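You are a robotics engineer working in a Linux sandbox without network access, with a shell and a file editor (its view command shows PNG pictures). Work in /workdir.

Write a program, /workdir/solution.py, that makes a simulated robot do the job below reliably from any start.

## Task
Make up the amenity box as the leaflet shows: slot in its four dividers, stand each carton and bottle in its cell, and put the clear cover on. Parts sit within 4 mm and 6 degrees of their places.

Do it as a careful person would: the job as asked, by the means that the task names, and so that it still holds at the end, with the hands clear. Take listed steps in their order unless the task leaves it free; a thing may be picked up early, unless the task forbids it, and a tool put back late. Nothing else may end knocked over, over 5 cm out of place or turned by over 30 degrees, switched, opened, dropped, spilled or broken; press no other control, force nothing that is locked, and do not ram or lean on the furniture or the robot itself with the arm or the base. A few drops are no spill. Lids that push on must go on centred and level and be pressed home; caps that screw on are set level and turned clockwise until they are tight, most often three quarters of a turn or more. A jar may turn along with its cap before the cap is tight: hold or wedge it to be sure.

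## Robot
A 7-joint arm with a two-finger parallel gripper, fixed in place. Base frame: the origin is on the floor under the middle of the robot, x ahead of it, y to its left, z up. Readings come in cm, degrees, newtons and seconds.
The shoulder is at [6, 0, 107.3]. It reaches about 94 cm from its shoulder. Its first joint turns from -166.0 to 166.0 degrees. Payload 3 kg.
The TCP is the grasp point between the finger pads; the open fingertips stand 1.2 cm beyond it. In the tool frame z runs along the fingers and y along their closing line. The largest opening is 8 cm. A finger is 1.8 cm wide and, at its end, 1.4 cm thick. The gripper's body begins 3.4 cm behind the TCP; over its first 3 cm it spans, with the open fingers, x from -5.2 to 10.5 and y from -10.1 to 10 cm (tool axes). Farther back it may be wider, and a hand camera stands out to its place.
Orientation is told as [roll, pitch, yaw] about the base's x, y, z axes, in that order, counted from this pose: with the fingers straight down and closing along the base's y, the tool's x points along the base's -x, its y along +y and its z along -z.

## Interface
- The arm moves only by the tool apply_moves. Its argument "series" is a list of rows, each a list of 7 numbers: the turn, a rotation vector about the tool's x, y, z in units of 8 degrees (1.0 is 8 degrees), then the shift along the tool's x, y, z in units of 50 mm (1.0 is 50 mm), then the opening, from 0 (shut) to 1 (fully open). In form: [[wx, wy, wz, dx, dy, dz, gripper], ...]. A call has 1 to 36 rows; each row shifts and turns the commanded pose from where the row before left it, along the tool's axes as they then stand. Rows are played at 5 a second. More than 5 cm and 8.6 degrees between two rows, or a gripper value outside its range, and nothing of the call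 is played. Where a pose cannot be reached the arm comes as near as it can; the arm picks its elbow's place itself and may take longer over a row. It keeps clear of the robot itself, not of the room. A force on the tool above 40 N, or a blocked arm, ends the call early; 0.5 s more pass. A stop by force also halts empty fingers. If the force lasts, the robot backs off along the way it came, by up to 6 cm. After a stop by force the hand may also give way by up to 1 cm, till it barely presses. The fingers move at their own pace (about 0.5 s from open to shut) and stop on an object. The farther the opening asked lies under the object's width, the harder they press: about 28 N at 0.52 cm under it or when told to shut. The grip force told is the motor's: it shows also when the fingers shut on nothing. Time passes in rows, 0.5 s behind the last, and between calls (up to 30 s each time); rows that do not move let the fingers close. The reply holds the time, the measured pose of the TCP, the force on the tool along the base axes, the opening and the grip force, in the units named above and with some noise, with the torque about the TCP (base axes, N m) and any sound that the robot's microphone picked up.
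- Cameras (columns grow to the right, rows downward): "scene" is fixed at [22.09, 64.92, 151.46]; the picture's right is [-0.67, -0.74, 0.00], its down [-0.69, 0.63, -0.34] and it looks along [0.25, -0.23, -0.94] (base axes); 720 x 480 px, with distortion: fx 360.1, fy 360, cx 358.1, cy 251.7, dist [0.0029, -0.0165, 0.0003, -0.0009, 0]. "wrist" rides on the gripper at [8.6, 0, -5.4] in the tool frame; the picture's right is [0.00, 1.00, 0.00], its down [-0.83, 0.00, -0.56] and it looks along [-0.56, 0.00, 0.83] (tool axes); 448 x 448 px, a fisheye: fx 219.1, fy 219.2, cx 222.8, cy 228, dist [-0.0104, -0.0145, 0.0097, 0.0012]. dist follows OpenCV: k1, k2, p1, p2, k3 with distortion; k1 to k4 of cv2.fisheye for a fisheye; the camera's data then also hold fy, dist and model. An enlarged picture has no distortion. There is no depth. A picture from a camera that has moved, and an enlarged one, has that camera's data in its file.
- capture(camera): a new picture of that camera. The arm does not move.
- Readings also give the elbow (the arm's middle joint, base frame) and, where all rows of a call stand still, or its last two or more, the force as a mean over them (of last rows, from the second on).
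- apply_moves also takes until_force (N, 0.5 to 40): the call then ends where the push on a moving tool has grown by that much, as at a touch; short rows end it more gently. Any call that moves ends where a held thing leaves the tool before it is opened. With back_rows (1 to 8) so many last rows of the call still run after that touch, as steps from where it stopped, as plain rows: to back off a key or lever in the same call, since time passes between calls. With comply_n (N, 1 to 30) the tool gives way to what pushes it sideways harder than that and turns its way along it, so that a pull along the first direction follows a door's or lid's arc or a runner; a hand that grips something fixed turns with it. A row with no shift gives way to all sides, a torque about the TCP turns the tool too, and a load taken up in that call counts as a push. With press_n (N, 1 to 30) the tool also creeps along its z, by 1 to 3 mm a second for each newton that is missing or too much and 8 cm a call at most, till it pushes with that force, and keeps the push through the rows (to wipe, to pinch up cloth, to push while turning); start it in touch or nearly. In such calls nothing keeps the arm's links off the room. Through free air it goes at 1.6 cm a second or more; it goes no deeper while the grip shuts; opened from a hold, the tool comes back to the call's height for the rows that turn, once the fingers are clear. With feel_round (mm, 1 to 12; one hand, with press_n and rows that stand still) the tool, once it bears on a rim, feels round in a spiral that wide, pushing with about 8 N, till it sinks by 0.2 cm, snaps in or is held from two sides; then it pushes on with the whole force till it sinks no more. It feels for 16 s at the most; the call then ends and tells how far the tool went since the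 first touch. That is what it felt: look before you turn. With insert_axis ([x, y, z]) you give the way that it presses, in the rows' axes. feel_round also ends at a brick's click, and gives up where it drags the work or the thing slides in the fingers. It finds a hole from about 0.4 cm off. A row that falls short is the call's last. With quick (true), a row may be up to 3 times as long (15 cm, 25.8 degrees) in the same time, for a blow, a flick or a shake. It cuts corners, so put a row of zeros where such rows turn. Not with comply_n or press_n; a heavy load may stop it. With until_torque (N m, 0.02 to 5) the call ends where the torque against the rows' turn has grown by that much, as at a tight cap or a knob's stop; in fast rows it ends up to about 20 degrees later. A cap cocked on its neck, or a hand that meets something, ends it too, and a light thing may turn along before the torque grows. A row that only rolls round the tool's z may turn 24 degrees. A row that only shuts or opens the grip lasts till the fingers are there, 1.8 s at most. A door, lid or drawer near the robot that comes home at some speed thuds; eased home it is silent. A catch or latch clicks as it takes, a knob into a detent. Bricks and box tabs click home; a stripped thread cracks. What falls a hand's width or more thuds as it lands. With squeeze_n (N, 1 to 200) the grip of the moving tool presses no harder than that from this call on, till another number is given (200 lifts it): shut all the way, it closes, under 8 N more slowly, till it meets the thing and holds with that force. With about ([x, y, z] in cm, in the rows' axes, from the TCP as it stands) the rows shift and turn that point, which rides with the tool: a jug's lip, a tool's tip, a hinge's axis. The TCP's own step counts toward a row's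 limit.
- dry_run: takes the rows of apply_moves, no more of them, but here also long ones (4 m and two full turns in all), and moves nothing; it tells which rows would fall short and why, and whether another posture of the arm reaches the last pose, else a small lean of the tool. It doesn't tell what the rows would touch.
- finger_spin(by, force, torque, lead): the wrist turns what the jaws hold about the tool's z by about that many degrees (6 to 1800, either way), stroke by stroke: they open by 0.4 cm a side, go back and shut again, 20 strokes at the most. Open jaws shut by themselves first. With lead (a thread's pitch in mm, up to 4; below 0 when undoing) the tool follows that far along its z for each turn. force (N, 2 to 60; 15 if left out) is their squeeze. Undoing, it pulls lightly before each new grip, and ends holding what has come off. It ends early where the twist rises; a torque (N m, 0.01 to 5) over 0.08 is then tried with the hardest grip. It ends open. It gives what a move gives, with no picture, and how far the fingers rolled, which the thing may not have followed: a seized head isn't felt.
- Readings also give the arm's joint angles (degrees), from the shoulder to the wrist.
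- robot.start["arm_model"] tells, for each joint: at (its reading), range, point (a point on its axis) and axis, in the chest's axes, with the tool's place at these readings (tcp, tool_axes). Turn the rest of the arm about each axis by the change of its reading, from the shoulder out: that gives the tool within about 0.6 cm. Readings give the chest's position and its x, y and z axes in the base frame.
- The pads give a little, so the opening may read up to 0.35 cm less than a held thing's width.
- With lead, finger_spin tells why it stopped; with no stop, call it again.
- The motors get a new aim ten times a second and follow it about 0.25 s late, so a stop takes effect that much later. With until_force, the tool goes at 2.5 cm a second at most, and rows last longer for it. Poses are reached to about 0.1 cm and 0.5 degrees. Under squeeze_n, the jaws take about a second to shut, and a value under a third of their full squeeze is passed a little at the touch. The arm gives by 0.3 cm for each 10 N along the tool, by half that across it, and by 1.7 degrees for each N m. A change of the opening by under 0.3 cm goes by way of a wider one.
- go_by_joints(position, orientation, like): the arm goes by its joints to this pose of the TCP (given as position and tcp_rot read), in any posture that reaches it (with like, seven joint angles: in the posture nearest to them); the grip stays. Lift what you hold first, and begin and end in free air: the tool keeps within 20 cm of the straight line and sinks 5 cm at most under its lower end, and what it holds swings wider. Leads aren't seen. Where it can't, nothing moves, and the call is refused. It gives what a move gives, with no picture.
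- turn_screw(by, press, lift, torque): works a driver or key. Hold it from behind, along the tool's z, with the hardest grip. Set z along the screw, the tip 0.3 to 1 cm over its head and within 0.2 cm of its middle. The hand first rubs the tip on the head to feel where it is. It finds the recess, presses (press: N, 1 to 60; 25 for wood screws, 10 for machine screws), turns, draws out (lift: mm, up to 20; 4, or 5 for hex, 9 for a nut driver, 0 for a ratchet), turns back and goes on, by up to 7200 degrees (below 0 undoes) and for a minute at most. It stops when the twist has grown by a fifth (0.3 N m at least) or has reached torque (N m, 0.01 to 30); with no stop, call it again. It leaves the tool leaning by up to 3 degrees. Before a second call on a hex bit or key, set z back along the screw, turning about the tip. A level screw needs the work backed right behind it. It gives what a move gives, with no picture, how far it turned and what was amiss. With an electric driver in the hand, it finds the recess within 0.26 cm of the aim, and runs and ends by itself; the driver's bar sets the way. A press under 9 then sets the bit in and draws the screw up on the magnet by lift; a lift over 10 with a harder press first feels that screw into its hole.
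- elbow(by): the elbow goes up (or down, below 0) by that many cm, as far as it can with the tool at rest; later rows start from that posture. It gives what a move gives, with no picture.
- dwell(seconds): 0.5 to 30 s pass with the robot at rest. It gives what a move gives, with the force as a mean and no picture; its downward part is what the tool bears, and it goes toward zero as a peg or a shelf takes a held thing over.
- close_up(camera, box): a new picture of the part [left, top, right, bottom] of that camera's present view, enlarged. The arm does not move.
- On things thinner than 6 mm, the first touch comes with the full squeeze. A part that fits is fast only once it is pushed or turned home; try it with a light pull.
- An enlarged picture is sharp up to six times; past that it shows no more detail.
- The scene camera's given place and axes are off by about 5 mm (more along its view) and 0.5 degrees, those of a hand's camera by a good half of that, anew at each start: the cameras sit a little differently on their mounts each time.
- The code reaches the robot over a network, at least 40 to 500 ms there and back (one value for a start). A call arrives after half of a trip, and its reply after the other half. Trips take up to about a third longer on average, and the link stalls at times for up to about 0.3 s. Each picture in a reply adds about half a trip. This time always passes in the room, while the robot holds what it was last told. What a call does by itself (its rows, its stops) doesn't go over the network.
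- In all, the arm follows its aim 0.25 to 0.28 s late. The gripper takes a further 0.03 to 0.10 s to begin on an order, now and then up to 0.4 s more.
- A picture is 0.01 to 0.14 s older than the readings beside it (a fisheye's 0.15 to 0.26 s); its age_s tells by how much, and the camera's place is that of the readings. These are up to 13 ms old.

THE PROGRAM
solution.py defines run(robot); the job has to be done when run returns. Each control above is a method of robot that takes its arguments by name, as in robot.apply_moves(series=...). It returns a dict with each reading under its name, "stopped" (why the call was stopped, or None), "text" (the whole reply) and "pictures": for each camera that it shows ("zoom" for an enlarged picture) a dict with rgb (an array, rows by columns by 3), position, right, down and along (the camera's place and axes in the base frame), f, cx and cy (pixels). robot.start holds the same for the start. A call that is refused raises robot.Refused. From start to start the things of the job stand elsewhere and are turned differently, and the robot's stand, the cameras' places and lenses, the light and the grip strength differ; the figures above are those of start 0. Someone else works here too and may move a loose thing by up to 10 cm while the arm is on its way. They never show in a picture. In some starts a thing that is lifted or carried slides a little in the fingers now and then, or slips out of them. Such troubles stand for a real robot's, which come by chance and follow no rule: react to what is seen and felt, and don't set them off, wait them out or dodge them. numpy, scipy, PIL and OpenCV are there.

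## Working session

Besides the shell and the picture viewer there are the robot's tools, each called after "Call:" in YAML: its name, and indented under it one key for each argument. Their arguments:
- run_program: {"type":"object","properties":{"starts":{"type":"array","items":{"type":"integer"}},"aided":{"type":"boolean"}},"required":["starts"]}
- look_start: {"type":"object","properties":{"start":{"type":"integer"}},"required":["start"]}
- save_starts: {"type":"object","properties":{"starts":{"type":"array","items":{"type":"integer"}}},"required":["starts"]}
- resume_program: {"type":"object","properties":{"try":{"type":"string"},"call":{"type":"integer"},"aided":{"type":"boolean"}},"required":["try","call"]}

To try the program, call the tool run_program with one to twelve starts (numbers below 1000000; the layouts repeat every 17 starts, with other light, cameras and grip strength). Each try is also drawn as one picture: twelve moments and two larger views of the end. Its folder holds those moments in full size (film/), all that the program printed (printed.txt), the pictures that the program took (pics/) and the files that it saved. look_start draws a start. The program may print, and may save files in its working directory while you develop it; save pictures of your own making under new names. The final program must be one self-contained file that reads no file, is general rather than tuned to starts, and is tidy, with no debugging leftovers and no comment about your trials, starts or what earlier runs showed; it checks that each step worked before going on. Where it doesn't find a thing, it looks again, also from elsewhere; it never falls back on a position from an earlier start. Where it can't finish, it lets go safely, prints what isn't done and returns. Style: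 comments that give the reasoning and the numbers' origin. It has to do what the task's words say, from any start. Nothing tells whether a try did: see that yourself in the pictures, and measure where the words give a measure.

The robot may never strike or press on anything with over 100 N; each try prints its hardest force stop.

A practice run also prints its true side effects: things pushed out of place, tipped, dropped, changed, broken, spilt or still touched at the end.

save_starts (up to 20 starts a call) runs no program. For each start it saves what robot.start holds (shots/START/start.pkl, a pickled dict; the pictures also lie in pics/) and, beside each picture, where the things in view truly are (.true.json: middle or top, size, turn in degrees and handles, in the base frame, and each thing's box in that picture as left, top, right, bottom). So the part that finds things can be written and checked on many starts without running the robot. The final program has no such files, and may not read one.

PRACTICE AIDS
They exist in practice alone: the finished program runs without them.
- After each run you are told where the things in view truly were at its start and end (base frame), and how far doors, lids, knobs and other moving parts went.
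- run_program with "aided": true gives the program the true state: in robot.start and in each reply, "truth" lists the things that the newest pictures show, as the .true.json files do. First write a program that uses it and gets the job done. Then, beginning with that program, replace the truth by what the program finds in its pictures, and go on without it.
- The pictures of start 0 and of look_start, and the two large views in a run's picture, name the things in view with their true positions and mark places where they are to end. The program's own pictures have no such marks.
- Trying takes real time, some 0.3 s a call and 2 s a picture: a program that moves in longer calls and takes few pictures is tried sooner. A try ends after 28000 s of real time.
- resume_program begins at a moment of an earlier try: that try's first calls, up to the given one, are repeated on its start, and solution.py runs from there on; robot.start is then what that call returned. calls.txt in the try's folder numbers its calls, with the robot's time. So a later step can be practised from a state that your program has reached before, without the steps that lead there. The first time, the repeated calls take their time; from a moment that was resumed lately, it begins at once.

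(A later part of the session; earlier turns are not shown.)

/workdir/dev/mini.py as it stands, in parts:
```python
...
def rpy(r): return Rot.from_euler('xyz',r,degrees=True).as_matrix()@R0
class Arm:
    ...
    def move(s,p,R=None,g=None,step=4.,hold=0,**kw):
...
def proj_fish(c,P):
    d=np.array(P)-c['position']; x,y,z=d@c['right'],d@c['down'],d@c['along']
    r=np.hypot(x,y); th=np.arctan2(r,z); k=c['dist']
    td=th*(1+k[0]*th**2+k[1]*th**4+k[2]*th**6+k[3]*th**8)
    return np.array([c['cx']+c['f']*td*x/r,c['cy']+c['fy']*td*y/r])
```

```bash
cd /workdir; d=$(ls -d runs/* | tail -1); cat $d/printed.txt | cut -c1-700; ls $d/pics
```

```text
move [ 52.3  48.7 100. ] err [-0.05  0.11 -0.06] [-0.21 -0.07  0.2 ] F [0.8, 0.3, -0.3] w 8.03 None [] t 1.8 0.69
clock: 1.8
position: [52.25, 48.81, 99.94]
tcp_rot: [-0.2, 0.1, 44.2]
contact_force: [0.8, 0.3, -0.3]
torque: [-0.03, 0.01, -0.03]
gripper_width: 8.03
gripper_force: 0.1
joint angles: [45.2, 25.3, 1.6, 94.1, -1.0, 60.6, 2.9]
elbow: [20.74, 15.29, 132.2]
joints allow a turn about the tool's z of: [120.0, -240.0]
chest position: [-0.01, 0.0, 107.29]
chest axes: [[1.0, 0.0, 0.0], [0.0, 1.0, 0.0001], [0.0, -0.0001, 1.0]]
move [ 52.3  48.7 100. ] err [-0.09  0.06 -0.09] [-0.07 -0.21 -0.1 ] F [0.1, -0.8, -0.3] w 8.03 None [] t 3.0 0.44
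clock: 3.0
position: [52.21, 48.76, 99.91]
tcp_rot: [-0.2, -0.1, 43.9]
contact_force: [0.1, -0.8, -0.3]
mean force: [-0.02, 0.13, 0.25]
torque: [-0.01, 0.0, -0.01]
gripper_width: 8.03
gripper_force: 0.1
joint angles: [45.3, 25.2, 1.5, 94.5, -1.0, 60.3, 3.2]
elbow: [20.72, 15.22, 132.11]
joints allow a turn about the tool's z of: [120.0, -240.0]
chest position: [-0.01, 0.01, 107.29]
chest axes: [[1.0, 0.0, 0.0], [0.0, 1.0, 0.0], [0.0, 0.0, 1.0]]
1.3646798133850098 taken dict_keys(['stopped', 'text', 'taken', 'truth', 'pictures'])
{'position': array([ 45.91,  42.68, 105.2 ]), 'right': array([-0.694 ,  0.72  , -0.0044]), 'down': array([0.5927, 0.5747, 0.5643]), 'along': array([ 0.4088,  0.389 , -0.8256]), 'f': 219.1, 'cx': 222.8, 'cy': 228.0, 'fy': 219.2, 'dist': array([-0.0104, -0.0145,  0.0097,  0.0012]), 'model': 'fisheye', 'age_s': 0.201, 'rgb': (448, 448, 3)}
[0, 0, 448, 448] {'position': array([ 45.91,  42.68, 105.2 ]), 'right': array([-0.694 ,  0.72  , -0.0044]), 'down': array([0.5927, 0.5747, 0.5643]), 'along': array([ 0.4088,  0.389 , -0.8256]), 'f': 104.4, 'cx': 223.8, 'cy': 223.8, 'age_s': 0.197, 'rgb': (448, 448, 3)} 0.48 times; it has an f, cx and cy of its own 0.9156954288482666 ['stopped', 'text', '0.48 times; it has an f, cx and cy of its own', 'truth', 'pictures']
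[74, 74, 374, 374] {'position': array([ 45.91,  42.68, 105.2 ]), 'right': array([-0.694 ,  0.72  , -0.0044]), 'down': array([0.5927, 0.5748, 0.5643]), 'along': array([ 0.4088,  0.389 , -0.8256]), 'f': 208.5, 'cx': 220.9, 'cy': 233.1, 'age_s': 0.194, 'rgb': (448, 448, 3)} 0.95 times; it has an f, cx and cy of its own 1.0371696949005127 ['stopped', 'text', '0.95 times; it has an f, cx and cy of its own', 'truth', 'pictures']
[124, 24, 324, 224] {'position': array([ 45.91,  42.68, 105.2 ]), 'right': array([-0.694 ,  0.7199, -0.0044]), 'down': array([0.5927, 0.5748, 0.5643]), 'along': array([ 0.4088,  0.389 , -0.8256]), 'f': 287.5, 'cx': 220.4, 'cy': 453.0, 'age_s': 0.176, 'rgb': (448, 448, 3)} 1.31 times; it has an f, cx and cy of its own 0.6898050308227539 ['stopped', 'text', '1.31 times; it has an f, cx and cy of its own', 'truth', 'pictures']
[174, 174, 274, 274] {'position': array([ 45.91,  42.68, 105.2 ]), 'right': array([-0.694 ,  0.72  , -0.0044]), 'down': array([0.5927, 0.5748, 0.5643]), 'along': array([ 0.4088,  0.3889, -0.8256]), 'f': 943.8, 'cx': 218.2, 'cy': 242.3, 'age_s': 0.183, 'rgb': (448, 448, 3)} 4.31 times; it has an f, cx and cy of its own 0.696789026260376 ['stopped', 'text', '4.31 times; it has an f, cx and cy of its own', 'truth', 'pictures']
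[300, 100, 400, 200] {'position': array([ 45.91,  42.68, 105.2 ]), 'right': array([-0.694 ,  0.72  , -0.0044]), 'down': array([0.5927, 0.5748, 0.5643]), 'along': array([ 0.4088,  0.3889, -0.8256]), 'f': 483.9, 'cx': -179.4, 'cy': 482.7, 'age_s': 0.189, 'rgb': (448, 448, 3)} 2.21 times; it has an f, cx and cy of its own 0.8100838661193848 ['stopped', 'text', '2.21 times; it has an f, cx and cy of its own', 'truth', 'pictures']
[200, 200, 260, 260] {'position': array([ 45.91,  42.68, 105.2 ]), 'right': array([-0.694 ,  0.7199, -0.0044]), 'down': array([0.5927, 0.5748, 0.5643]), 'along': array([ 0.4087,  0.3889, -0.8256]), 'f': 1609.8, 'cx': 169.5, 'cy': 208.3, 'age_s': 0.195, 'rgb': (448, 448, 3)} 7.35 times; it has an f, cx and cy of its own 0.6964521408081055 ['stopped', 'text', '7.35 times; it has an f, cx and cy of its own', 'truth', 'pictures']
[100, 100, 300, 200] {'position': array([ 45.91,  42.68, 105.2 ]), 'right': array([-0.694 ,  0.72  , -0.0044]), 'down': array([0.5927, 0.5748, 0.5642]), 'along': array([ 0.4087,  0.3889, -0.8256]), 'f': 385.3, 'cx': 284.7, 'cy': 397.0, 'age_s': 0.181, 'rgb': (448, 448, 3)} 1.76 times; it has an f, cx and cy of its own 0.7853951454162598 ['stopped', 'text', '1.76 times; it has an f, cx and cy of its own', 'truth', 'pictures']
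{'stopped': None, 'text': 'would fall short: row 1, 2 (row 1: the arm is stretched; short by 7.6 cm and 0.0 degrees; no clear posture reaches the last pose from here)', 'would fall short': 'row 1, 2 (row 1: the arm is stretched; short by 7.6 cm and 0.0 degrees; no clear posture reaches the last pose from here)', 'truth': [{'name': 'amenity box', 'centre': [58.3, 54.7, 81.7], 'size': [22.8, 11.2, 3.4], 'yaw': -46.0, 'tilt': 0, 'foot_top_z': [80.0, 83.4]}, {'name': 'plain long divider', 'centre': [40.5, 68.1, 82.2], 'size': [19.1, 0.4, 3.2], 'yaw': 44.0, 'tilt': 0, 'foot_top_z': [80.6, 83.8]}, {'name': 'grooved long divider', 'centre': [43.0, 65.5, 82.2], 'size': [19.1, 0.7, 3.2], 'yaw': 44.0,
clock: 5.3
position: [52.21, 48.76, 99.9]
tcp_rot: [-0.2, -0.1, 43.9]
contact_force: [-0.3, -0.4, 0.3]
mean force: [0.18, -0.24, 0.21]
torque: [-0.03, 0.02, 0.0]
gripper_width: 8.03
gripper_force: 0.1
joint angles: [45.3, 25.2, 1.5, 94.5, -1.0, 60.3, 3.2]
elbow: [20.72, 15.22, 132.11]
chest position: [-0.01, 0.01, 107.29]
chest axes: [[1.0, 0.0, 0.0], [0.0, 1.0, 0.0], [0.0, 0.0, 1.0]]
clock: 7.8
position: [52.31, 48.69, 95.05]
tcp_rot: [0.2, 0.0, -45.0]
contact_force: [-0.3, 0.3, -0.8]
torque: [-0.01, 0.01, 0.0]
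gripper_width: 8.03
gripper_force: 0.1
joint angles: [86.5, 39.2, -49.0, 95.4, 33.2, 60.7, 72.2]
elbow: [13.71, 23.97, 128.17]
chest position: [-0.01, 0.01, 107.29]
chest axes: [[1.0, 0.0, 0.0], [0.0, 1.0, 0.0], [0.0, 0.0, 1.0]]
000_scene.json
000_scene.png
000_wrist.json
000_wrist.png
003_wrist.json
003_wrist.png
004_zoom.json
004_zoom.png
005_zoom.json
005_zoom.png
006_zoom.json
006_zoom.png
007_zoom.json
007_zoom.png
008_zoom.json
008_zoom.png
009_zoom.json
009_zoom.png
010_zoom.json
010_zoom.png
```

```bash
cd /workdir; cat > dev/mont.py <<'E'
import sys,cv2,numpy as np
def mont(ims,cols,out,scale=1):
    ims=[cv2.imread(i) if isinstance(i,str) else i for i in ims]
    h=max(i.shape[0] for i in ims); w=max(i.shape[1] for i in ims)
    rows=(len(ims)+cols-1)//cols
    M=np.zeros((rows*h,cols*w,3),np.uint8)
    for k,i in enumerate(ims): M[k//cols*h:k//cols*h+i.shape[0],k%cols*w:k%cols*w+i.shape[1]]=i
    if scale!=1: M=cv2.resize(M,None,fx=scale,fy=scale,interpolation=cv2.INTER_AREA if scale<1 else cv2.INTER_CUBIC)
    cv2.imwrite(out,M)
if __name__=='__main__':
    mont(sys.argv[3:],int(sys.argv[1]),'/workdir/dev/a.png',float(sys.argv[2]))
E
d=$(ls -d runs/* | tail -1); python3 dev/mont.py 3 1 $d/pics/003_wrist.png $d/pics/00[5-9]_zoom.png
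```

```text
(no output)
```

View /workdir/dev/a.png

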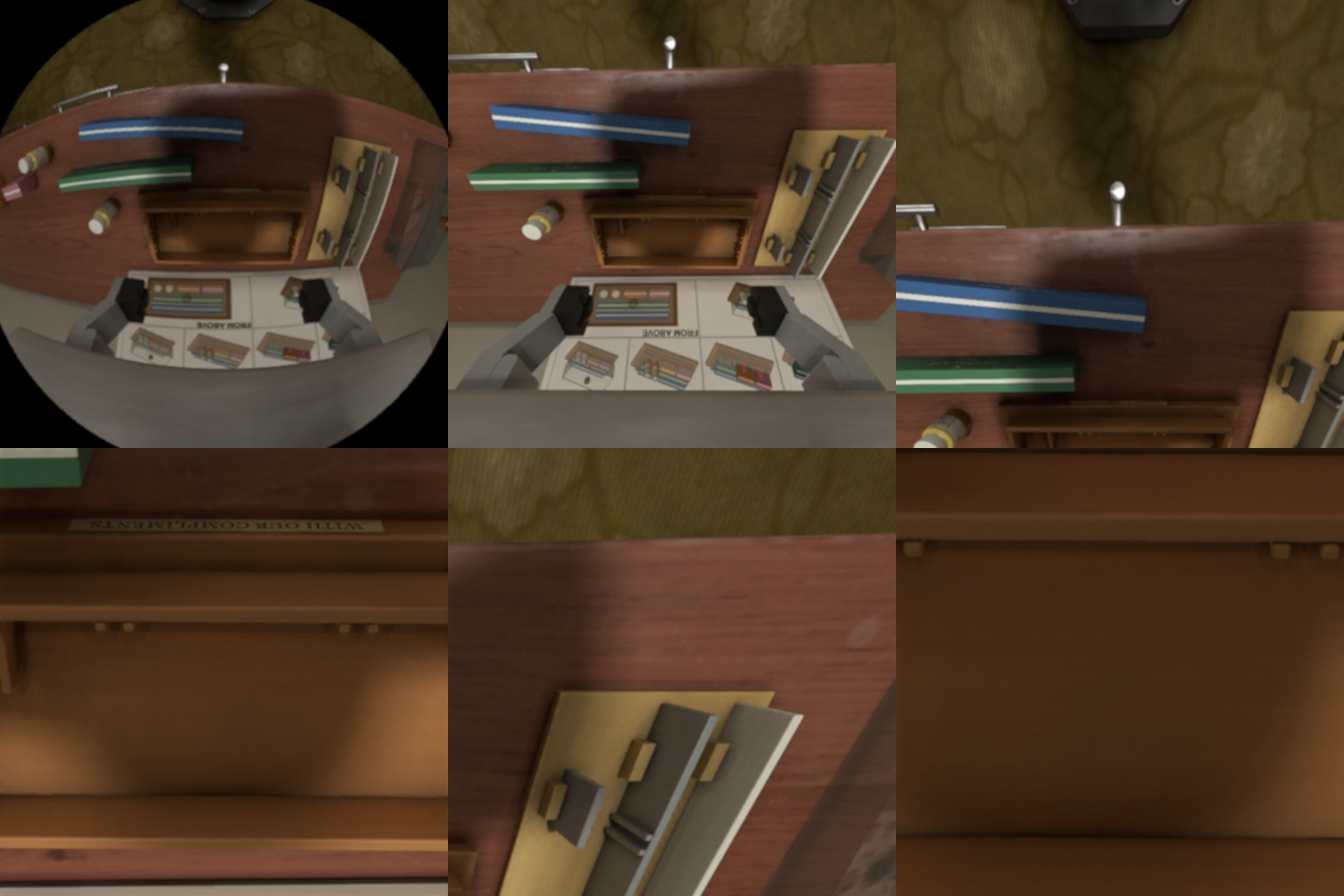

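```bash
cd /workdir; cat >> dev/mini.py <<'E'
def frame(t):
    return np.array(t['centre'][:2]+[80.]),Rot.from_euler('z',t['yaw'],degrees=True).as_matrix()
class Shots:
    def __init__(s,robot,arm):
        s.r=robot; s.a=arm; s.log=[]
        w=robot.start['pictures']['wrist']; s.w=w
        s.Rm=arm.R.T@np.array([w['right'],w['down'],w['along']]).T; s.pm=arm.R.T@(w['position']-arm.p)
    def cam(s):
        L=s.a.last; R=rpy(L['tcp_rot']); A=R@s.Rm
        return dict(s.w,position=np.array(L['position'])+R@s.pm,right=A[:,0],down=A[:,1],along=A[:,2])
    def keep(s,p,tag,r):
        s.log.append(dict(p,tag=tag,tcp=s.a.last['position'],rot=s.a.last['tcp_rot'],width=s.a.last['gripper_width'],truth=r.get('truth')))
    def full(s,tag,camera='wrist'):
        r=s.r.capture(camera=camera); s.keep(r['pictures'][camera],tag,r)
    def box(s,box,tag,camera='wrist'):
        r=s.r.close_up(camera=camera,box=[float(v) for v in box]); s.keep(r['pictures']['zoom'],tag,r)
    def zoom(s,P,rad,tag):
        c=s.cam(); uv=proj_fish(c,P); h=c['f']*rad/np.linalg.norm(P-c['position'])
        b=np.clip([uv[0]-h,uv[1]-h,uv[0]+h,uv[1]+h],0,448)
        try: s.box(b,tag)
        except s.r.Refused as e: print('refused',tag,e)
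    def save(s,name='shots.pkl'): pickle.dump(s.log,open(name,'wb'))
E
cat dev/mini.py > solution.py; cat >> solution.py <<'E'
def run(robot):
    a=Arm(robot); S=Shots(robot,a)
    T={t['name']:t for t in robot.start['truth']}
    o,R=frame(T['amenity box']); by=T['amenity box']['yaw']
    B=lambda *p:o+R@np.array(p,float)
    a.move(B(0,-6,22),rpy([0,0,by+90]))
    for k,(p,yaw,pitch,roll) in enumerate([((0,0,18),90,0,0),((0,1,11),90,0,0),((-6,2,10),90,0,0),((6,2,10),90,0,0),((0,-1,12),0,0,0),((-5,-1,10),0,0,0),((8,-1,10),0,0,0),((3,-1,14),45,0,0),((0,-1,14),135,0,0),((0,-1,12),180,0,0),((5,-1,10),180,0,0),((-8,-1,10),180,0,0),((0,-1,14),90,25,0),((0,-6,10),90,-25,0),((0,-1,14),90,0,22),((0,-1,14),90,0,-22)]):
        a.move(B(*p),rpy([roll,pitch,by+yaw]),hold=2)
        S.zoom(B(0,0,2),10,f'box{k}')
        for x in (-9,0,9):
            c=S.cam(); uv=proj_fish(c,B(x,0,2))
            if 60<uv[0]<390 and 60<uv[1]<300: S.zoom(B(x,0,2),4.5,f'box{k}_{x}')
    a.move(B(0,-3,16),rpy([0,0,by+90]))
    o2,R2=frame(T['divider rack']); ry=T['divider rack']['yaw']
    K=lambda *p:o2+R2@np.array(p,float)
    for k,(p,yaw) in enumerate([((0,-2,16),90),((2,3,12),90),((0,-5,12),90),((4,-2,14),150),((-1,-4,14),180),((2,-4,14),30),((2,-4,14),0)]):
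        a.move(K(*p),rpy([0,0,ry+yaw]),hold=2)
        S.zoom(K(0,0,2),10,f'rack{k}')
        for y in (-7,0,7):
            c=S.cam(); uv=proj_fish(c,K(0,y,2))
            if 60<uv[0]<390 and 60<uv[1]<300: S.zoom(K(0,y,2),4.5,f'rack{k}_{y}')
    o3,R3=frame(T['clear cover']); cy=T['clear cover']['yaw']
    C=lambda *p:o3+R3@np.array(p,float)
    for k,(p,yaw,pitch) in enumerate([((-4,-6,20),60,0),((-4,-2,20),0,0),((-5,0,14),0,-20),((-5,0,18),-50,0)]):
        a.move(C(*p),rpy([0,pitch,cy+yaw]),hold=2)
        S.zoom(C(0,0,4),11,f'cover{k}'); S.zoom(C(0,0,7.5),2.5,f'knob{k}'); S.zoom(C(-9,0,3),5,f'cend{k}')
    a.move(B(0,-8,20),rpy([0,0,by+90]))
    for t in robot.start['truth']:
        if 'carton' in t['name'] or 'bottle' in t['name']:
            o4,R4=frame(t); az=np.arctan2(o4[1],o4[0]-6); u=np.array([np.cos(az),np.sin(az),0])
            for k,(d,h,yaw) in enumerate([(5,12,0),(3,12,70)]):
                a.move(o4-d*u+[0,0,h],rpy([0,0,np.degrees(az)+yaw]),hold=2)
                S.zoom(o4+[0,0,2.5],max(4,t['size'][0]*.55),t['name'][:6]+str(k))
    a.move(B(0,-8,20),rpy([0,0,by+90]),hold=2)
    S.box([140,250,310,400],'fingers_open')
    for g in (.5,.25,.05,0):
        a.move(a.p,g=g,hold=4); S.box([170,260,280,370],f'fingers{g}')
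    print('small steps')
    p=a.p.copy()
    for i in range(5):
        L=a.last; e=np.array(L['position'])-p; er=Rot.from_matrix(rpy(L['tcp_rot'])@rpy([0,0,by+90]).T)
        print('   off',np.round(e,2),np.round(np.degrees(er.as_rotvec()),2))
        a.move(a.p-e,er.inv().as_matrix()@a.R,hold=1)
    S.save()
E
```

```text
(no output)
```

Call:
run_program:
  starts: [2]
  aided: true

```text
start 2: the program ran to its end; ended at 129 s after 163 calls; force stops 0; side effects: none; picture: runs/005_start2/film.png
truly, at the start (base frame, cm): amenity box middle [58.3, 54.7, 81.7], turned -46.0 degrees; plain long divider middle [40.5, 68.1, 82.2], turned 44.0 degrees; grooved long divider middle [43.0, 65.5, 82.2], turned 44.0 degrees; short divider middle [41.7, 59.6, 82.2], turned 44.0 degrees; short divider middle [48.9, 66.6, 82.2], turned 44.0 degrees; dental kit carton middle [53.1, 39.5, 82.0], turned 129.0 degrees; dental kit carton middle [60.7, 39.3, 82.0], turned -45.0 degrees; shower cap carton middle [75.0, 24.1, 82.3], turned 138.0 degrees; sewing kit carton middle [82.3, 17.4, 82.3], turned -148.0 degrees; lotion bottle middle [67.1, 26.7, 82.9], turned -114.0 degrees; lotion bottle middle [66.9, 40.7, 82.9], turned -114.0 degrees; clear cover middle [30.2, 75.4, 84.4], turned 46.0 degrees; divider rack middle [42.9, 65.6, 80.8], turned -46.0 degrees; leaflet middle [67.0, 69.1, 94.3], turned -45.0 degrees
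truly, at the end (base frame, cm): amenity box middle [58.3, 54.7, 81.7], turned -46.0 degrees; plain long divider middle [40.5, 68.1, 82.2], turned 44.0 degrees; grooved long divider middle [43.0, 65.5, 82.2], turned 44.0 degrees; short divider middle [41.7, 59.6, 82.2], turned 44.0 degrees; short divider middle [48.9, 66.6, 82.2], turned 44.0 degrees; dental kit carton middle [53.1, 39.5, 82.0], turned 129.0 degrees; dental kit carton middle [60.7, 39.3, 82.0], turned -45.0 degrees; shower cap carton middle [75.0, 24.1, 82.3], turned 138.0 degrees; sewing kit carton middle [82.3, 17.4, 82.3], turned -148.0 degrees; lotion bottle middle [67.1, 26.7, 82.9], turned -114.0 degrees; lotion bottle middle [69.7, 40.7, 81.3], turned -86.0 degrees; clear cover middle [30.2, 75.4, 84.4], turned 46.0 degrees; divider rack middle [42.9, 65.6, 80.8], turned -46.0 degrees; leaflet middle [67.0, 69.1, 94.3], turned -45.0 degrees
truly, parts that move: top amenity cupboard drawer slides from 0 (shut) to 308 (open) mm: 0 at the start, 0 to 0 on the way, 0 at the end
  ] err [ 3.93 18.63 -5.74] [11.38  2.01 14.57] F [0.6, 0.2, 0.3] w 8.03 None [] t 95.2 0.71
refused shower1 the box must be [left, top, right, bottom]
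move [77.43 16.29 92.  ] err [-1.17 25.15 -5.75] [11.46 -5.67 86.68] F [0.3, -0.2, -0.4] w 8.03 None [] t 96.1 0.55
refused sewing0 the box must be [left, top, right, bottom]
move [79.38 16.73 92.  ] err [-3.44 25.34 -5.57] [11.82 -1.6  48.23] F [-0.2, 0.4, 0.0] w 8.03 None [] t 97.9 0.77
refused sewing1 the box must be [left, top, right, bottom]
move [62.52 24.7  92.  ] err [-3.76 10.09 -6.05] [11.65 -1.76 48.06] F [0.1, -0.6, 0.3] w 8.03 None [] t 100.7 0.78
move [64.35 25.5  92.  ] err [-4.99 11.32 -5.65] [11.54 -1.57 47.8 ] F [0.8, -1.1, -0.2] w 8.03 None [] t 103.6 0.94
move [62.74 37.92 92.  ] err [-13.69   5.81  -3.7 ] [11.63 -1.65 48.01] F [-0.5, 0.6, -0.8] w 8.03 None [] t 106.4 0.74
move [64.41 39.03 92.  ] err [-14.96   6.59  -3.46] [11.55 -1.38 48.12] F [-0.9, 0.3, 0.1] w 8.03 None [] t 109.3 0.89
refused lotion1 the box must be [left, top, right, bottom]
move [ 52.55  49.14 100.  ] err [-18.33  -7.42  -3.09] [11.78 -1.65 48.21] F [0.5, -0.5, 0.7] w 8.03 None [] t 112.0 0.94
move [ 52.55  49.14 100.  ] err [-18.31  -7.42  -3.09] [11.78 -1.65 48.21] F [1.2, -0.5, -0.4] w 3.97 None [] t 114.0 0.62
move [ 52.55  49.14 100.  ] err [-18.31  -7.42  -3.09] [11.78 -1.65 48.21] F [0.6, 0.4, 0.8] w 1.97 None [] t 115.9 0.49
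move [ 52.55  49.14 100.  ] err [-18.31  -7.42  -3.09] [11.78 -1.65 48.21] F [0.1, -0.1, -1.1] w 0.42 None [] t 117.9 0.52
move [ 52.55  49.14 100.  ] err [-18.31  -7.42  -3.09] [11.78 -1.65 48.21] F [0.8, -1.0, 0.4] w 0.0 None [] t 119.6 0.46
small steps
   off [-18.31  -7.42  -3.09] [11.78 -1.65 48.21]
move [ 70.85  56.57 103.09] err [-29.48   2.85   0.15] [11.54 -1.64 48.01] F [-0.2, 0.3, 0.0] w 0.0 None [] t 122.0 0.62
   off [-11.18  10.28   3.24] [-0.21 -0.07 -0.2 ]
move [82.03 46.29 99.85] err [-25.69  15.29  -0.34] [11.56 -1.69 47.89] F [-0.1, -0.9, -0.7] w 0.0 None [] t 124.1 0.71
   off [ 3.79 12.44 -0.49] [-0.07  0.07 -0.1 ]
move [ 78.23  33.85 100.34] err [-15.34  16.87  -2.89] [11.57 -1.6  47.89] F [-1.5, 0.1, 0.4] w 0.0 None [] t 126.0 0.53
   off [10.34  1.58 -2.55] [ 0.    0.14 -0.  ]
move [ 67.89  32.27 102.89] err [-10.69   9.5   -4.47] [11.58 -1.66 47.91] F [-0.5, 1.1, -0.9] w 0.0 None [] t 127.4 0.82
   off [ 4.65 -7.37 -1.58] [ 0.14 -0.    0.  ]
move [ 63.23  39.65 104.47] err [-14.4    3.22  -3.72] [11.75 -1.7  47.93] F [-0.4, 0.2, 0.1] w 0.0 None [] t 128.8 0.55
```

```bash
cd /workdir; d=$(ls -d runs/* | tail -1); ls $d; cat $d/printed.txt | cut -c1-200 | head -48
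```

```text
calls.txt
film
film.png
pics
printed.txt
shots.pkl
solution.py
move [ 53.98  50.53 102.  ] err [-0.    0.07 -0.06] [-0.07 -0.07  0.2 ] F [0.6, 0.6, -0.2] w 8.03 None [] t 1.8 0.63
move [58.3 54.7 98. ] err [ 0.   -0.11 -0.03] [ 0.14 -0.14  0.  ] F [-0.1, 0.4, 0.8] w 8.03 None [] t 3.2 0.51
move [59.02 55.39 91.  ] err [-0.09 -0.04 -0.13] [ 0.07 -0.07  0.  ] F [-0.8, 0.5, -0.1] w 8.03 None [] t 5.2 0.54
move [55.57 60.41 90.  ] err [-0.08 -0.06 -0.17] [ 0.14 -0.14  0.  ] F [0.1, 0.0, 0.5] w 8.03 None [] t 7.1 0.51
move [63.91 51.77 90.  ] err [-0.06 -0.02 -0.13] [ 0.14 -0.14 -0.1 ] F [-0.1, -0.3, 0.1] w 8.03 None [] t 9.4 0.6
move [57.58 54.01 92.  ] err [-0.    0.   -0.18] [ 0.07 -0.07 -0.1 ] F [-0.6, -0.1, 0.6] w 8.03 None [] t 13.2 1.11
move [54.11 57.6  90.  ] err [ 0.02 -0.06 -0.1 ] [ 0.07 -0.07  0.  ] F [0.0, -0.2, 0.5] w 8.03 None [] t 15.2 0.54
move [63.14 48.25 90.  ] err [-0.11 -0.16  0.03] [ 0.07 -0.07 -0.1 ] F [0.2, 0.6, -0.5] w 8.03 None [] t 17.4 0.62
move [59.66 51.85 94.  ] err [-0.1   0.05  0.09] [-0.  -0.1 -0.1] F [-1.0, 0.8, 0.7] w 8.03 None [] t 20.1 0.77
move [57.58 54.01 94.  ] err [0.01 0.09 0.09] [-0.1 -0.2  0.3] F [-0.6, 0.5, -0.4] w 8.03 None [] t 24.0 1.06
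move [57.58 54.01 92.  ] err [-0.03  0.    0.04] [-0.07 -0.21  0.  ] F [0.4, -0.2, -0.6] w 8.03 None [] t 26.8 0.77
move [61.05 50.41 90.  ] err [0.06 0.05 0.04] [-0.07 -0.21  0.  ] F [0.2, -0.2, -0.6] w 8.03 None [] t 28.9 0.58
move [52.02 59.76 90.  ] err [0.01 0.08 0.17] [-0.07 -0.21  0.  ] F [0.6, -0.2, 0.1] w 8.03 None [] t 31.1 0.67
move [57.58 54.01 94.  ] err [-2.53  2.31 -1.67] [11.69 -0.23 37.4 ] F [-0.9, -1.1, -0.8] w 8.03 None [] t 33.8 0.93
move [53.98 50.53 90.  ] err [ 0.06  1.71 -2.49] [11.55 -0.32 37.19] F [0.5, 0.0, 0.0] w 8.03 None [] t 37.0 1.07
move [57.58 54.01 94.  ] err [-2.67  2.33 -1.74] [11.64 -0.11 37.34] F [0.8, 0.3, -0.5] w 8.03 None [] t 39.5 0.72
move [57.58 54.01 94.  ] err [-2.65  2.33 -1.7 ] [11.87 -0.12 37.25] F [0.4, -0.5, -0.4] w 8.03 None [] t 42.1 0.83
move [56.14 52.62 96.  ] err [-1.35  1.34 -2.03] [11.59 -0.42 37.42] F [1.2, -0.7, 0.8] w 8.03 None [] t 44.6 0.72
move [41.46 64.21 96.  ] err [-5.1  -9.82 -0.64] [11.73 -0.17 37.24] F [0.4, -0.4, 0.3] w 8.03 None [] t 47.4 1.34
move [46.45 66.25 92.  ] err [-7.68 -6.76  0.15] [11.73 -0.17 37.24] F [1.0, -0.5, -0.6] w 8.03 None [] t 49.4 0.56
move [39.3  62.13 92.  ] err [ -3.76 -10.11  -1.17] [11.73 -0.17 37.24] F [0.1, -0.6, 0.2] w 8.03 None [] t 51.5 0.73
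move [44.24 61.33 94.  ] err [-4.29 -7.4  -1.26] [11.67 -0.05 37.34] F [0.3, -0.3, 0.1] w 8.03 None [] t 54.5 1.03
move [39.33 63.54 94.  ] err [ -4.49 -10.79  -1.13] [11.78 -0.2  37.31] F [1.2, -0.8, -0.8] w 8.03 None [] t 57.0 0.88
move [41.41 61.38 94.  ] err [-3.65 -9.06 -1.37] [11.94 -0.33 37.56] F [-0.8, 0.4, 0.6] w 8.03 None [] t 62.1 1.83
move [41.41 61.38 94.  ] err [-3.64 -9.11 -1.35] [11.6  -0.09 37.52] F [0.5, 0.7, 0.5] w 8.03 None [] t 64.5 0.68
move [ 31.74  68.35 100.  ] err [ -5.58 -17.76  -0.72] [11.85 -0.22 37.7 ] F [0.2, 0.6, 0.5] w 8.03 None [] t 69.8 1.81
move [ 28.86  71.13 100.  ] err [ -6.58 -20.02  -0.41] [11.7  -0.29 37.3 ] F [-0.4, -0.2, 0.4] w 8.03 None [] t 72.9 1.14
move [26.73 71.8  94.  ] err [ -7.03 -20.26  -0.17] [11.56 -0.28 37.34] F [-0.4, 0.4, -0.1] w 8.03 None [] t 75.0 0.67
move [26.73 71.8  98.  ] err [ -6.79 -21.19  -0.35] [11.68 -0.41 37.49] F [-0.6, 0.1, -0.3] w 8.03 None [] t 77.8 0.86
move [ 52.55  49.14 100.  ] err [ 1.73 -0.95 -2.93] [11.46 -0.25 37.22] F [0.0, -0.1, 0.5] w 8.03 None [] t 80.9 0.96
move [49.27 36.29 92.  ] err [ 9.65  1.59 -5.36] [11.7  -0.38 37.39] F [0.2, -0.2, 0.1] w 8.03 None [] t 82.7 1.06
move [50.8  37.57 92.  ] err [ 8.6   2.23 -5.12] [11.52 -0.35 37.23] F [0.0, -0.4, -0.2] w 8.03 None [] t 85.6 0.86
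move [56.64 36.38 92.  ] err [ 8.14  5.99 -4.9 ] [11.76 -0.2  37.52] F [-0.4, -0.3, 0.6] w 8.03 None [] t 88.8 1.1
move [58.26 37.55 92.  ] err [ 7.14  6.69 -4.52] [11.73 -0.16 37.22] F [0.5, 0.2, 0.4] w 8.03 None [] t 91.8 1.11
move [70.28 22.45 92.  ] err [ 5.92 19.12 -5.73] [11.76 -4.05 72.69] F [0.0, 0.7, -0.6] w 8.03 None [] t 94.0 1.12
refused shower0 the box must be [left, top, right, bottom]
move [72.17 23.11 92.  ] err [ 3.93 18.63 -5.74] [11.38  2.01 14.57] F [0.6, 0.2, 0.3] w 8.03 None [] t 95.2 0.71
refused shower1 the box must be [left, top, right, bottom]
move [77.43 16.29 92.  ] err [-1.17 25.15 -5.75] [11.46 -5.67 86.68] F [0.3, -0.2, -0.4] w 8.03 None [] t 96.1 0.55
refused sewing0 the box must be [left, top, right, bottom]
move [79.38 16.73 92.  ] err [-3.44 25.34 -5.57] [11.82 -1.6  48.23] F [-0.2, 0.4, 0.0] w 8.03 None [] t 97.9 0.77
refused sewing1 the box must be [left, top, right, bottom]
move [62.52 24.7  92.  ] err [-3.76 10.09 -6.05] [11.65 -1.76 48.06] F [0.1, -0.6, 0.3] w 8.03 None [] t 100.7 0.78
move [64.35 25.5  92.  ] err [-4.99 11.32 -5.65] [11.54 -1.57 47.8 ] F [0.8, -1.1, -0.2] w 8.03 None [] t 103.6 0.94
move [62.74 37.92 92.  ] err [-13.69   5.81  -3.7 ] [11.63 -1.65 48.01] F [-0.5, 0.6, -0.8] w 8.03 None [] t 106.4 0.74
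move [64.41 39.03 92.  ] err [-14.96   6.59  -3.46] [11.55 -1.38 48.12] F [-0.9, 0.3, 0.1] w 8.03 None [] t 109.3 0.89
refused lotion1 the box must be [left, top, right, bottom]
move [ 52.55  49.14 100.  ] err [-18.33  -7.42  -3.09] [11.78 -1.65 48.21] F [0.5, -0.5, 0.7] w 8.03 None [] t 112.0 0.94
```

```bash
cd /workdir; cat > dev/sh.py <<'E'
import sys,pickle,cv2,numpy as np
from mont import mont
L=pickle.load(open(sys.argv[1],'rb'))
if len(sys.argv)==2: print([(i,s['tag']) for i,s in enumerate(L)]); sys.exit()
ims=[]
for a in sys.argv[4:]:
    for i,s in enumerate(L):
        if s['tag']==a or str(i)==a:
            im=s['rgb'][:,:,::-1].astype(np.float32); im=np.clip((im/max(np.percentile(im,99.5),60))**.8*250,0,255).astype(np.uint8).copy()
            cv2.putText(im,f"{i} {s['tag']}",(4,14),0,.5,(0,255,255),1); ims.append(im)
mont(ims,int(sys.argv[2]),'/workdir/dev/a.png',float(sys.argv[3]))
E
python3 dev/sh.py runs/005_start2/shots.pkl; python3 dev/sh.py runs/005_start2/shots.pkl 3 1.1 box1 box2_-9 box3_9 box5_-9 box6_9 box6_0 box4 box10_9 box11_-9
```

```text
[(0, 'box0'), (1, 'box0_-9'), (2, 'box0_0'), (3, 'box0_9'), (4, 'box1'), (5, 'box1_-9'), (6, 'box1_0'), (7, 'box1_9'), (8, 'box2'), (9, 'box2_-9'), (10, 'box2_0'), (11, 'box3'), (12, 'box3_0'), (13, 'box3_9'), (14, 'box4'), (15, 'box4_-9'), (16, 'box4_0'), (17, 'box4_9'), (18, 'box5'), (19, 'box5_-9'), (20, 'box5_0'), (21, 'box6'), (22, 'box6_0'), (23, 'box6_9'), (24, 'box7'), (25, 'box7_-9'), (26, 'box7_0'), (27, 'box7_9'), (28, 'box8'), (29, 'box8_-9'), (30, 'box8_0'), (31, 'box8_9'), (32, 'box9'), (33, 'box9_-9'), (34, 'box9_0'), (35, 'box9_9'), (36, 'box10'), (37, 'box10_0'), (38, 'box10_9'), (39, 'box11'), (40, 'box11_-9'), (41, 'box11_0'), (42, 'box12'), (43, 'box12_-9'), (44, 'box12_0'), (45, 'box12_9'),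 (46, 'box13'), (47, 'box13_-9'), (48, 'box13_0'), (49, 'box14'), (50, 'box14_-9'), (51, 'box14_0'), (52, 'box15'), (53, 'box15_-9'), (54, 'box15_0'), (55, 'box15_9'), (56, 'rack0'), (57, 'rack0_-7'), (58, 'rack0_0'), (59, 'rack0_7'), (60, 'rack1'), (61, 'rack1_-7'), (62, 'rack1_0'), (63, 'rack1_7'), (64, 'rack2'), (65, 'rack2_-7'), (66, 'rack2_0'), (67, 'rack3'), (68, 'rack3_-7'), (69, 'rack3_0'), (70, 'rack3_7'), (71, 'rack4'), (72, 'rack4_-7'), (73, 'rack4_0'), (74, 'rack5'), (75, 'rack5_-7'), (76, 'rack5_0'), (77, 'rack5_7'), (78, 'rack6'), (79, 'rack6_-7'), (80, 'rack6_0'), (81, 'rack6_7'), (82, 'cover0'), (83, 'knob0'), (84, 'cend0'), (85, 'cover1'), (86, 'knob1'), (87, 'cend1'), (88, 'cover2'), (89, 'knob2'), (90, 'cend2'), (91, 'cover3'), (92, 'knob3'), (93, 'cend3'), (94, 'dental0'), (95, 'dental1'), (96, 'dental0'), (97, 'dental1'), (98, 'lotion0'), (99, 'lotion1'), (100, 'lotion0'), (101, 'fingers_open'), (102, 'fingers0.5'), (103, 'fingers0.25'), (104, 'fingers0.05'), (105, 'fingers0')]
```

View /workdir/dev/a.png

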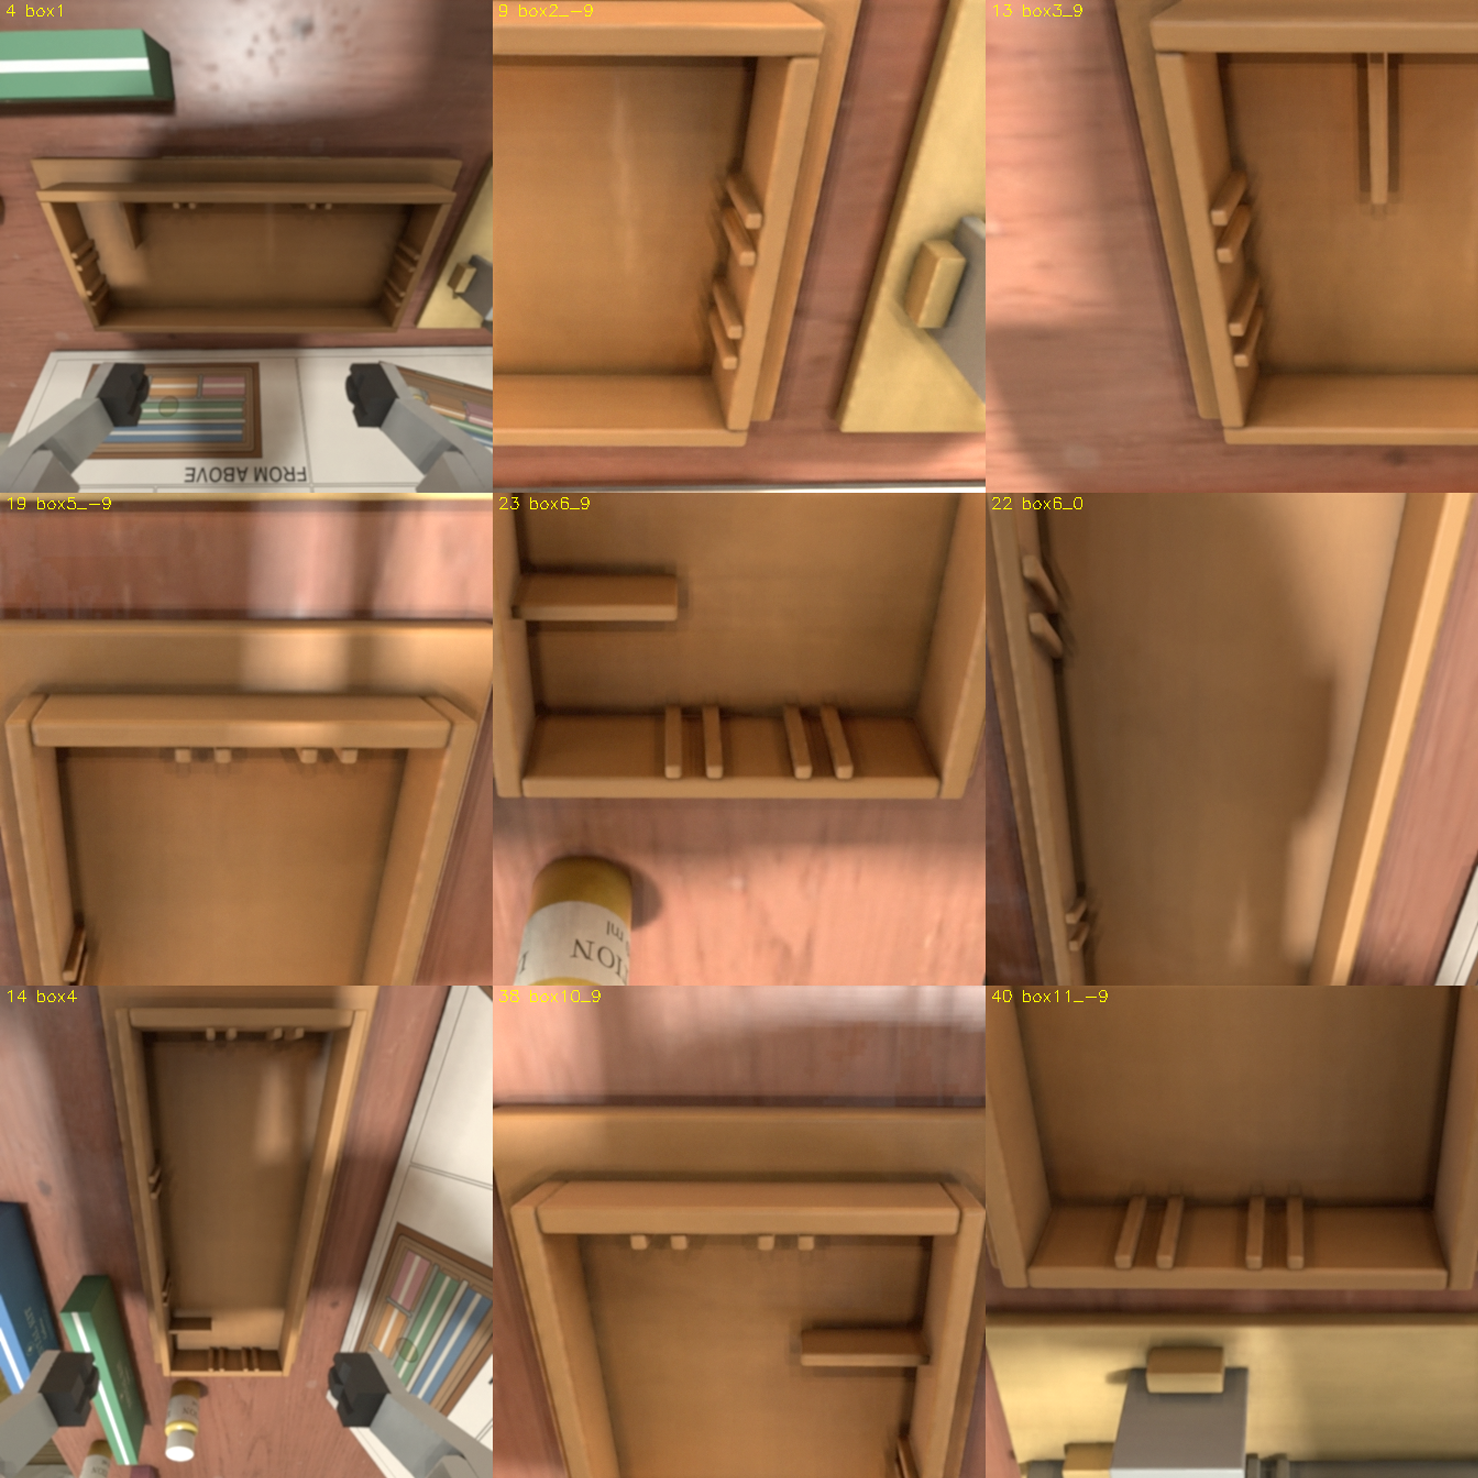

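```bash
cd /workdir; python3 dev/sh.py runs/005_start2/shots.pkl 4 0.85 56 60 61 62 67 68 74 76 82 85 88 89 98 101 103 104
```

```text
(no output)
```

View /workdir/dev/a.png

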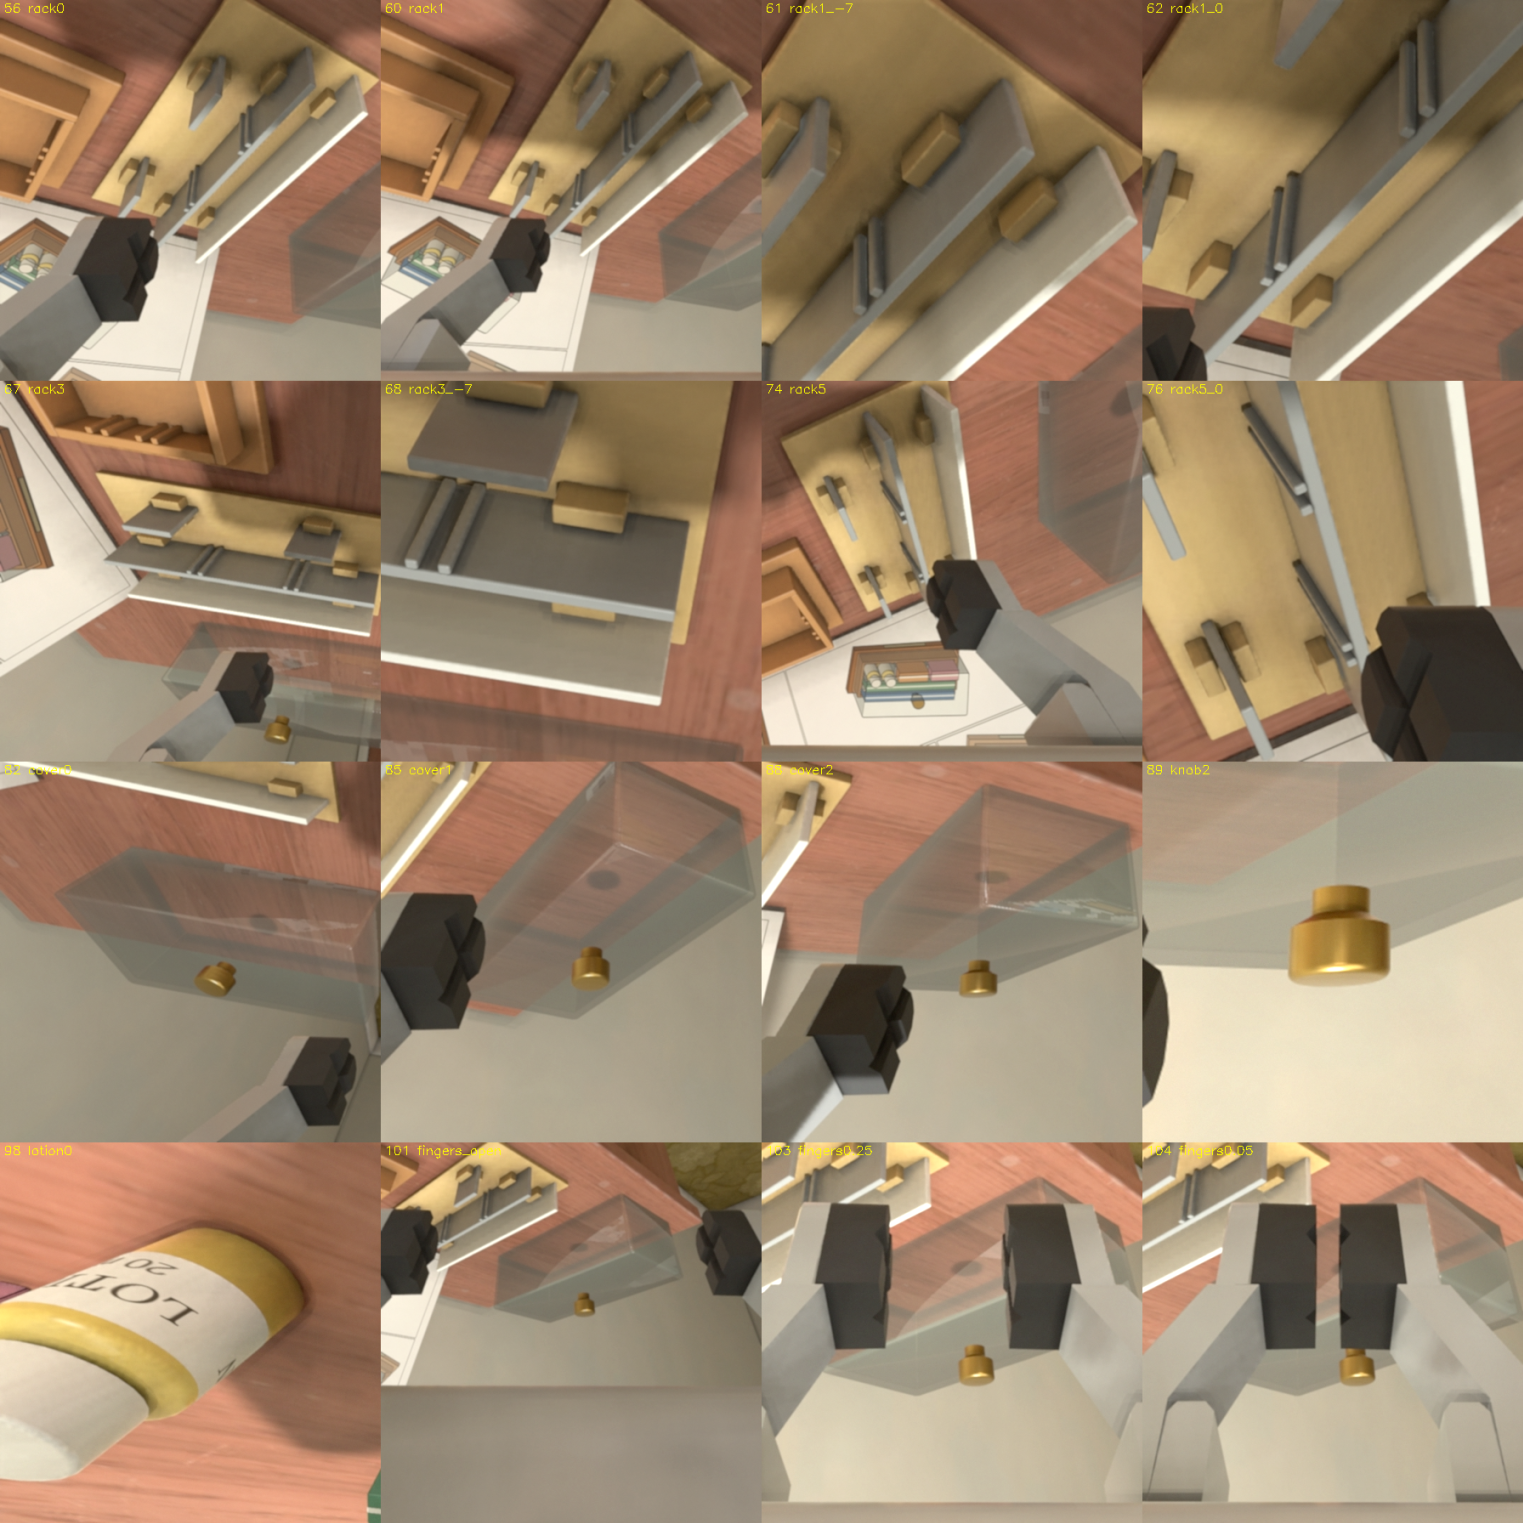

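```bash
cd /workdir; cat > dev/ortho.py <<'E'
import sys,pickle,cv2,numpy as np
from mont import mont
from mini import *
L=pickle.load(open('/workdir/runs/005_start2/shots.pkl','rb'))
M=[]
for s in L[::6]:
    R=rpy(s['rot']); A=np.array([s['right'],s['down'],s['along']]).T
    M.append(np.r_[R.T@(s['position']-s['tcp']),Rot.from_matrix(R.T@A).as_euler('xyz',degrees=True)])
M=np.array(M); print(M.mean(0),M.std(0))
def ortho(s,o,R,z,xr,yr,k=55):
    xs=np.arange(xr[0],xr[1],1/k); ys=np.arange(yr[1],yr[0],-1/k)
    X,Y=np.meshgrid(xs,ys); P=np.stack([X,Y,0*X+z],-1)@R.T+o-s['position']
    u=s['cx']+s['f']*(P@s['right'])/(P@s['along']); v=s['cy']+s['f']*(P@s['down'])/(P@s['along'])
    im=cv2.remap(s['rgb'][:,:,::-1].copy(),u.astype('f4'),v.astype('f4'),cv2.INTER_CUBIC).astype('f4')
    im=np.clip((im/np.percentile(im,99))**.8*250,0,255).astype('u1')
    for x in range(int(np.ceil(xr[0])),int(xr[1])+1):
        c=int((x-xr[0])*k); cv2.line(im,(c,0),(c,8),(0,255,255)); cv2.putText(im,str(x),(c-6,20),0,.35,(0,255,255))
        for y in range(int(np.ceil(yr[0])),int(yr[1])+1): cv2.circle(im,(c,int((yr[1]-y)*k)),1,(255,255,0),-1)
    for y in range(int(np.ceil(yr[0])),int(yr[1])+1): cv2.putText(im,str(y),(2,int((yr[1]-y)*k)+4),0,.35,(0,255,255))
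    return im
if __name__=='__main__':
    o,R=frame(dict(centre=[58.3,54.7,0],yaw=-46))
    mont([ortho(L[i],o,R,3.4,(-12.5,12.5),(-6.5,6.5)) for i in (0,24)],1,'/workdir/dev/a.png')
E
cd dev; python3 ortho.py
```

```text
[ 8.74285518e+00  1.77956544e-02 -5.33012807e+00 -3.42596856e+01
 -2.43284333e-02  9.00163893e+01] [0.02525864 0.04018524 0.01628667 0.03959966 0.05231123 0.03609797]
```

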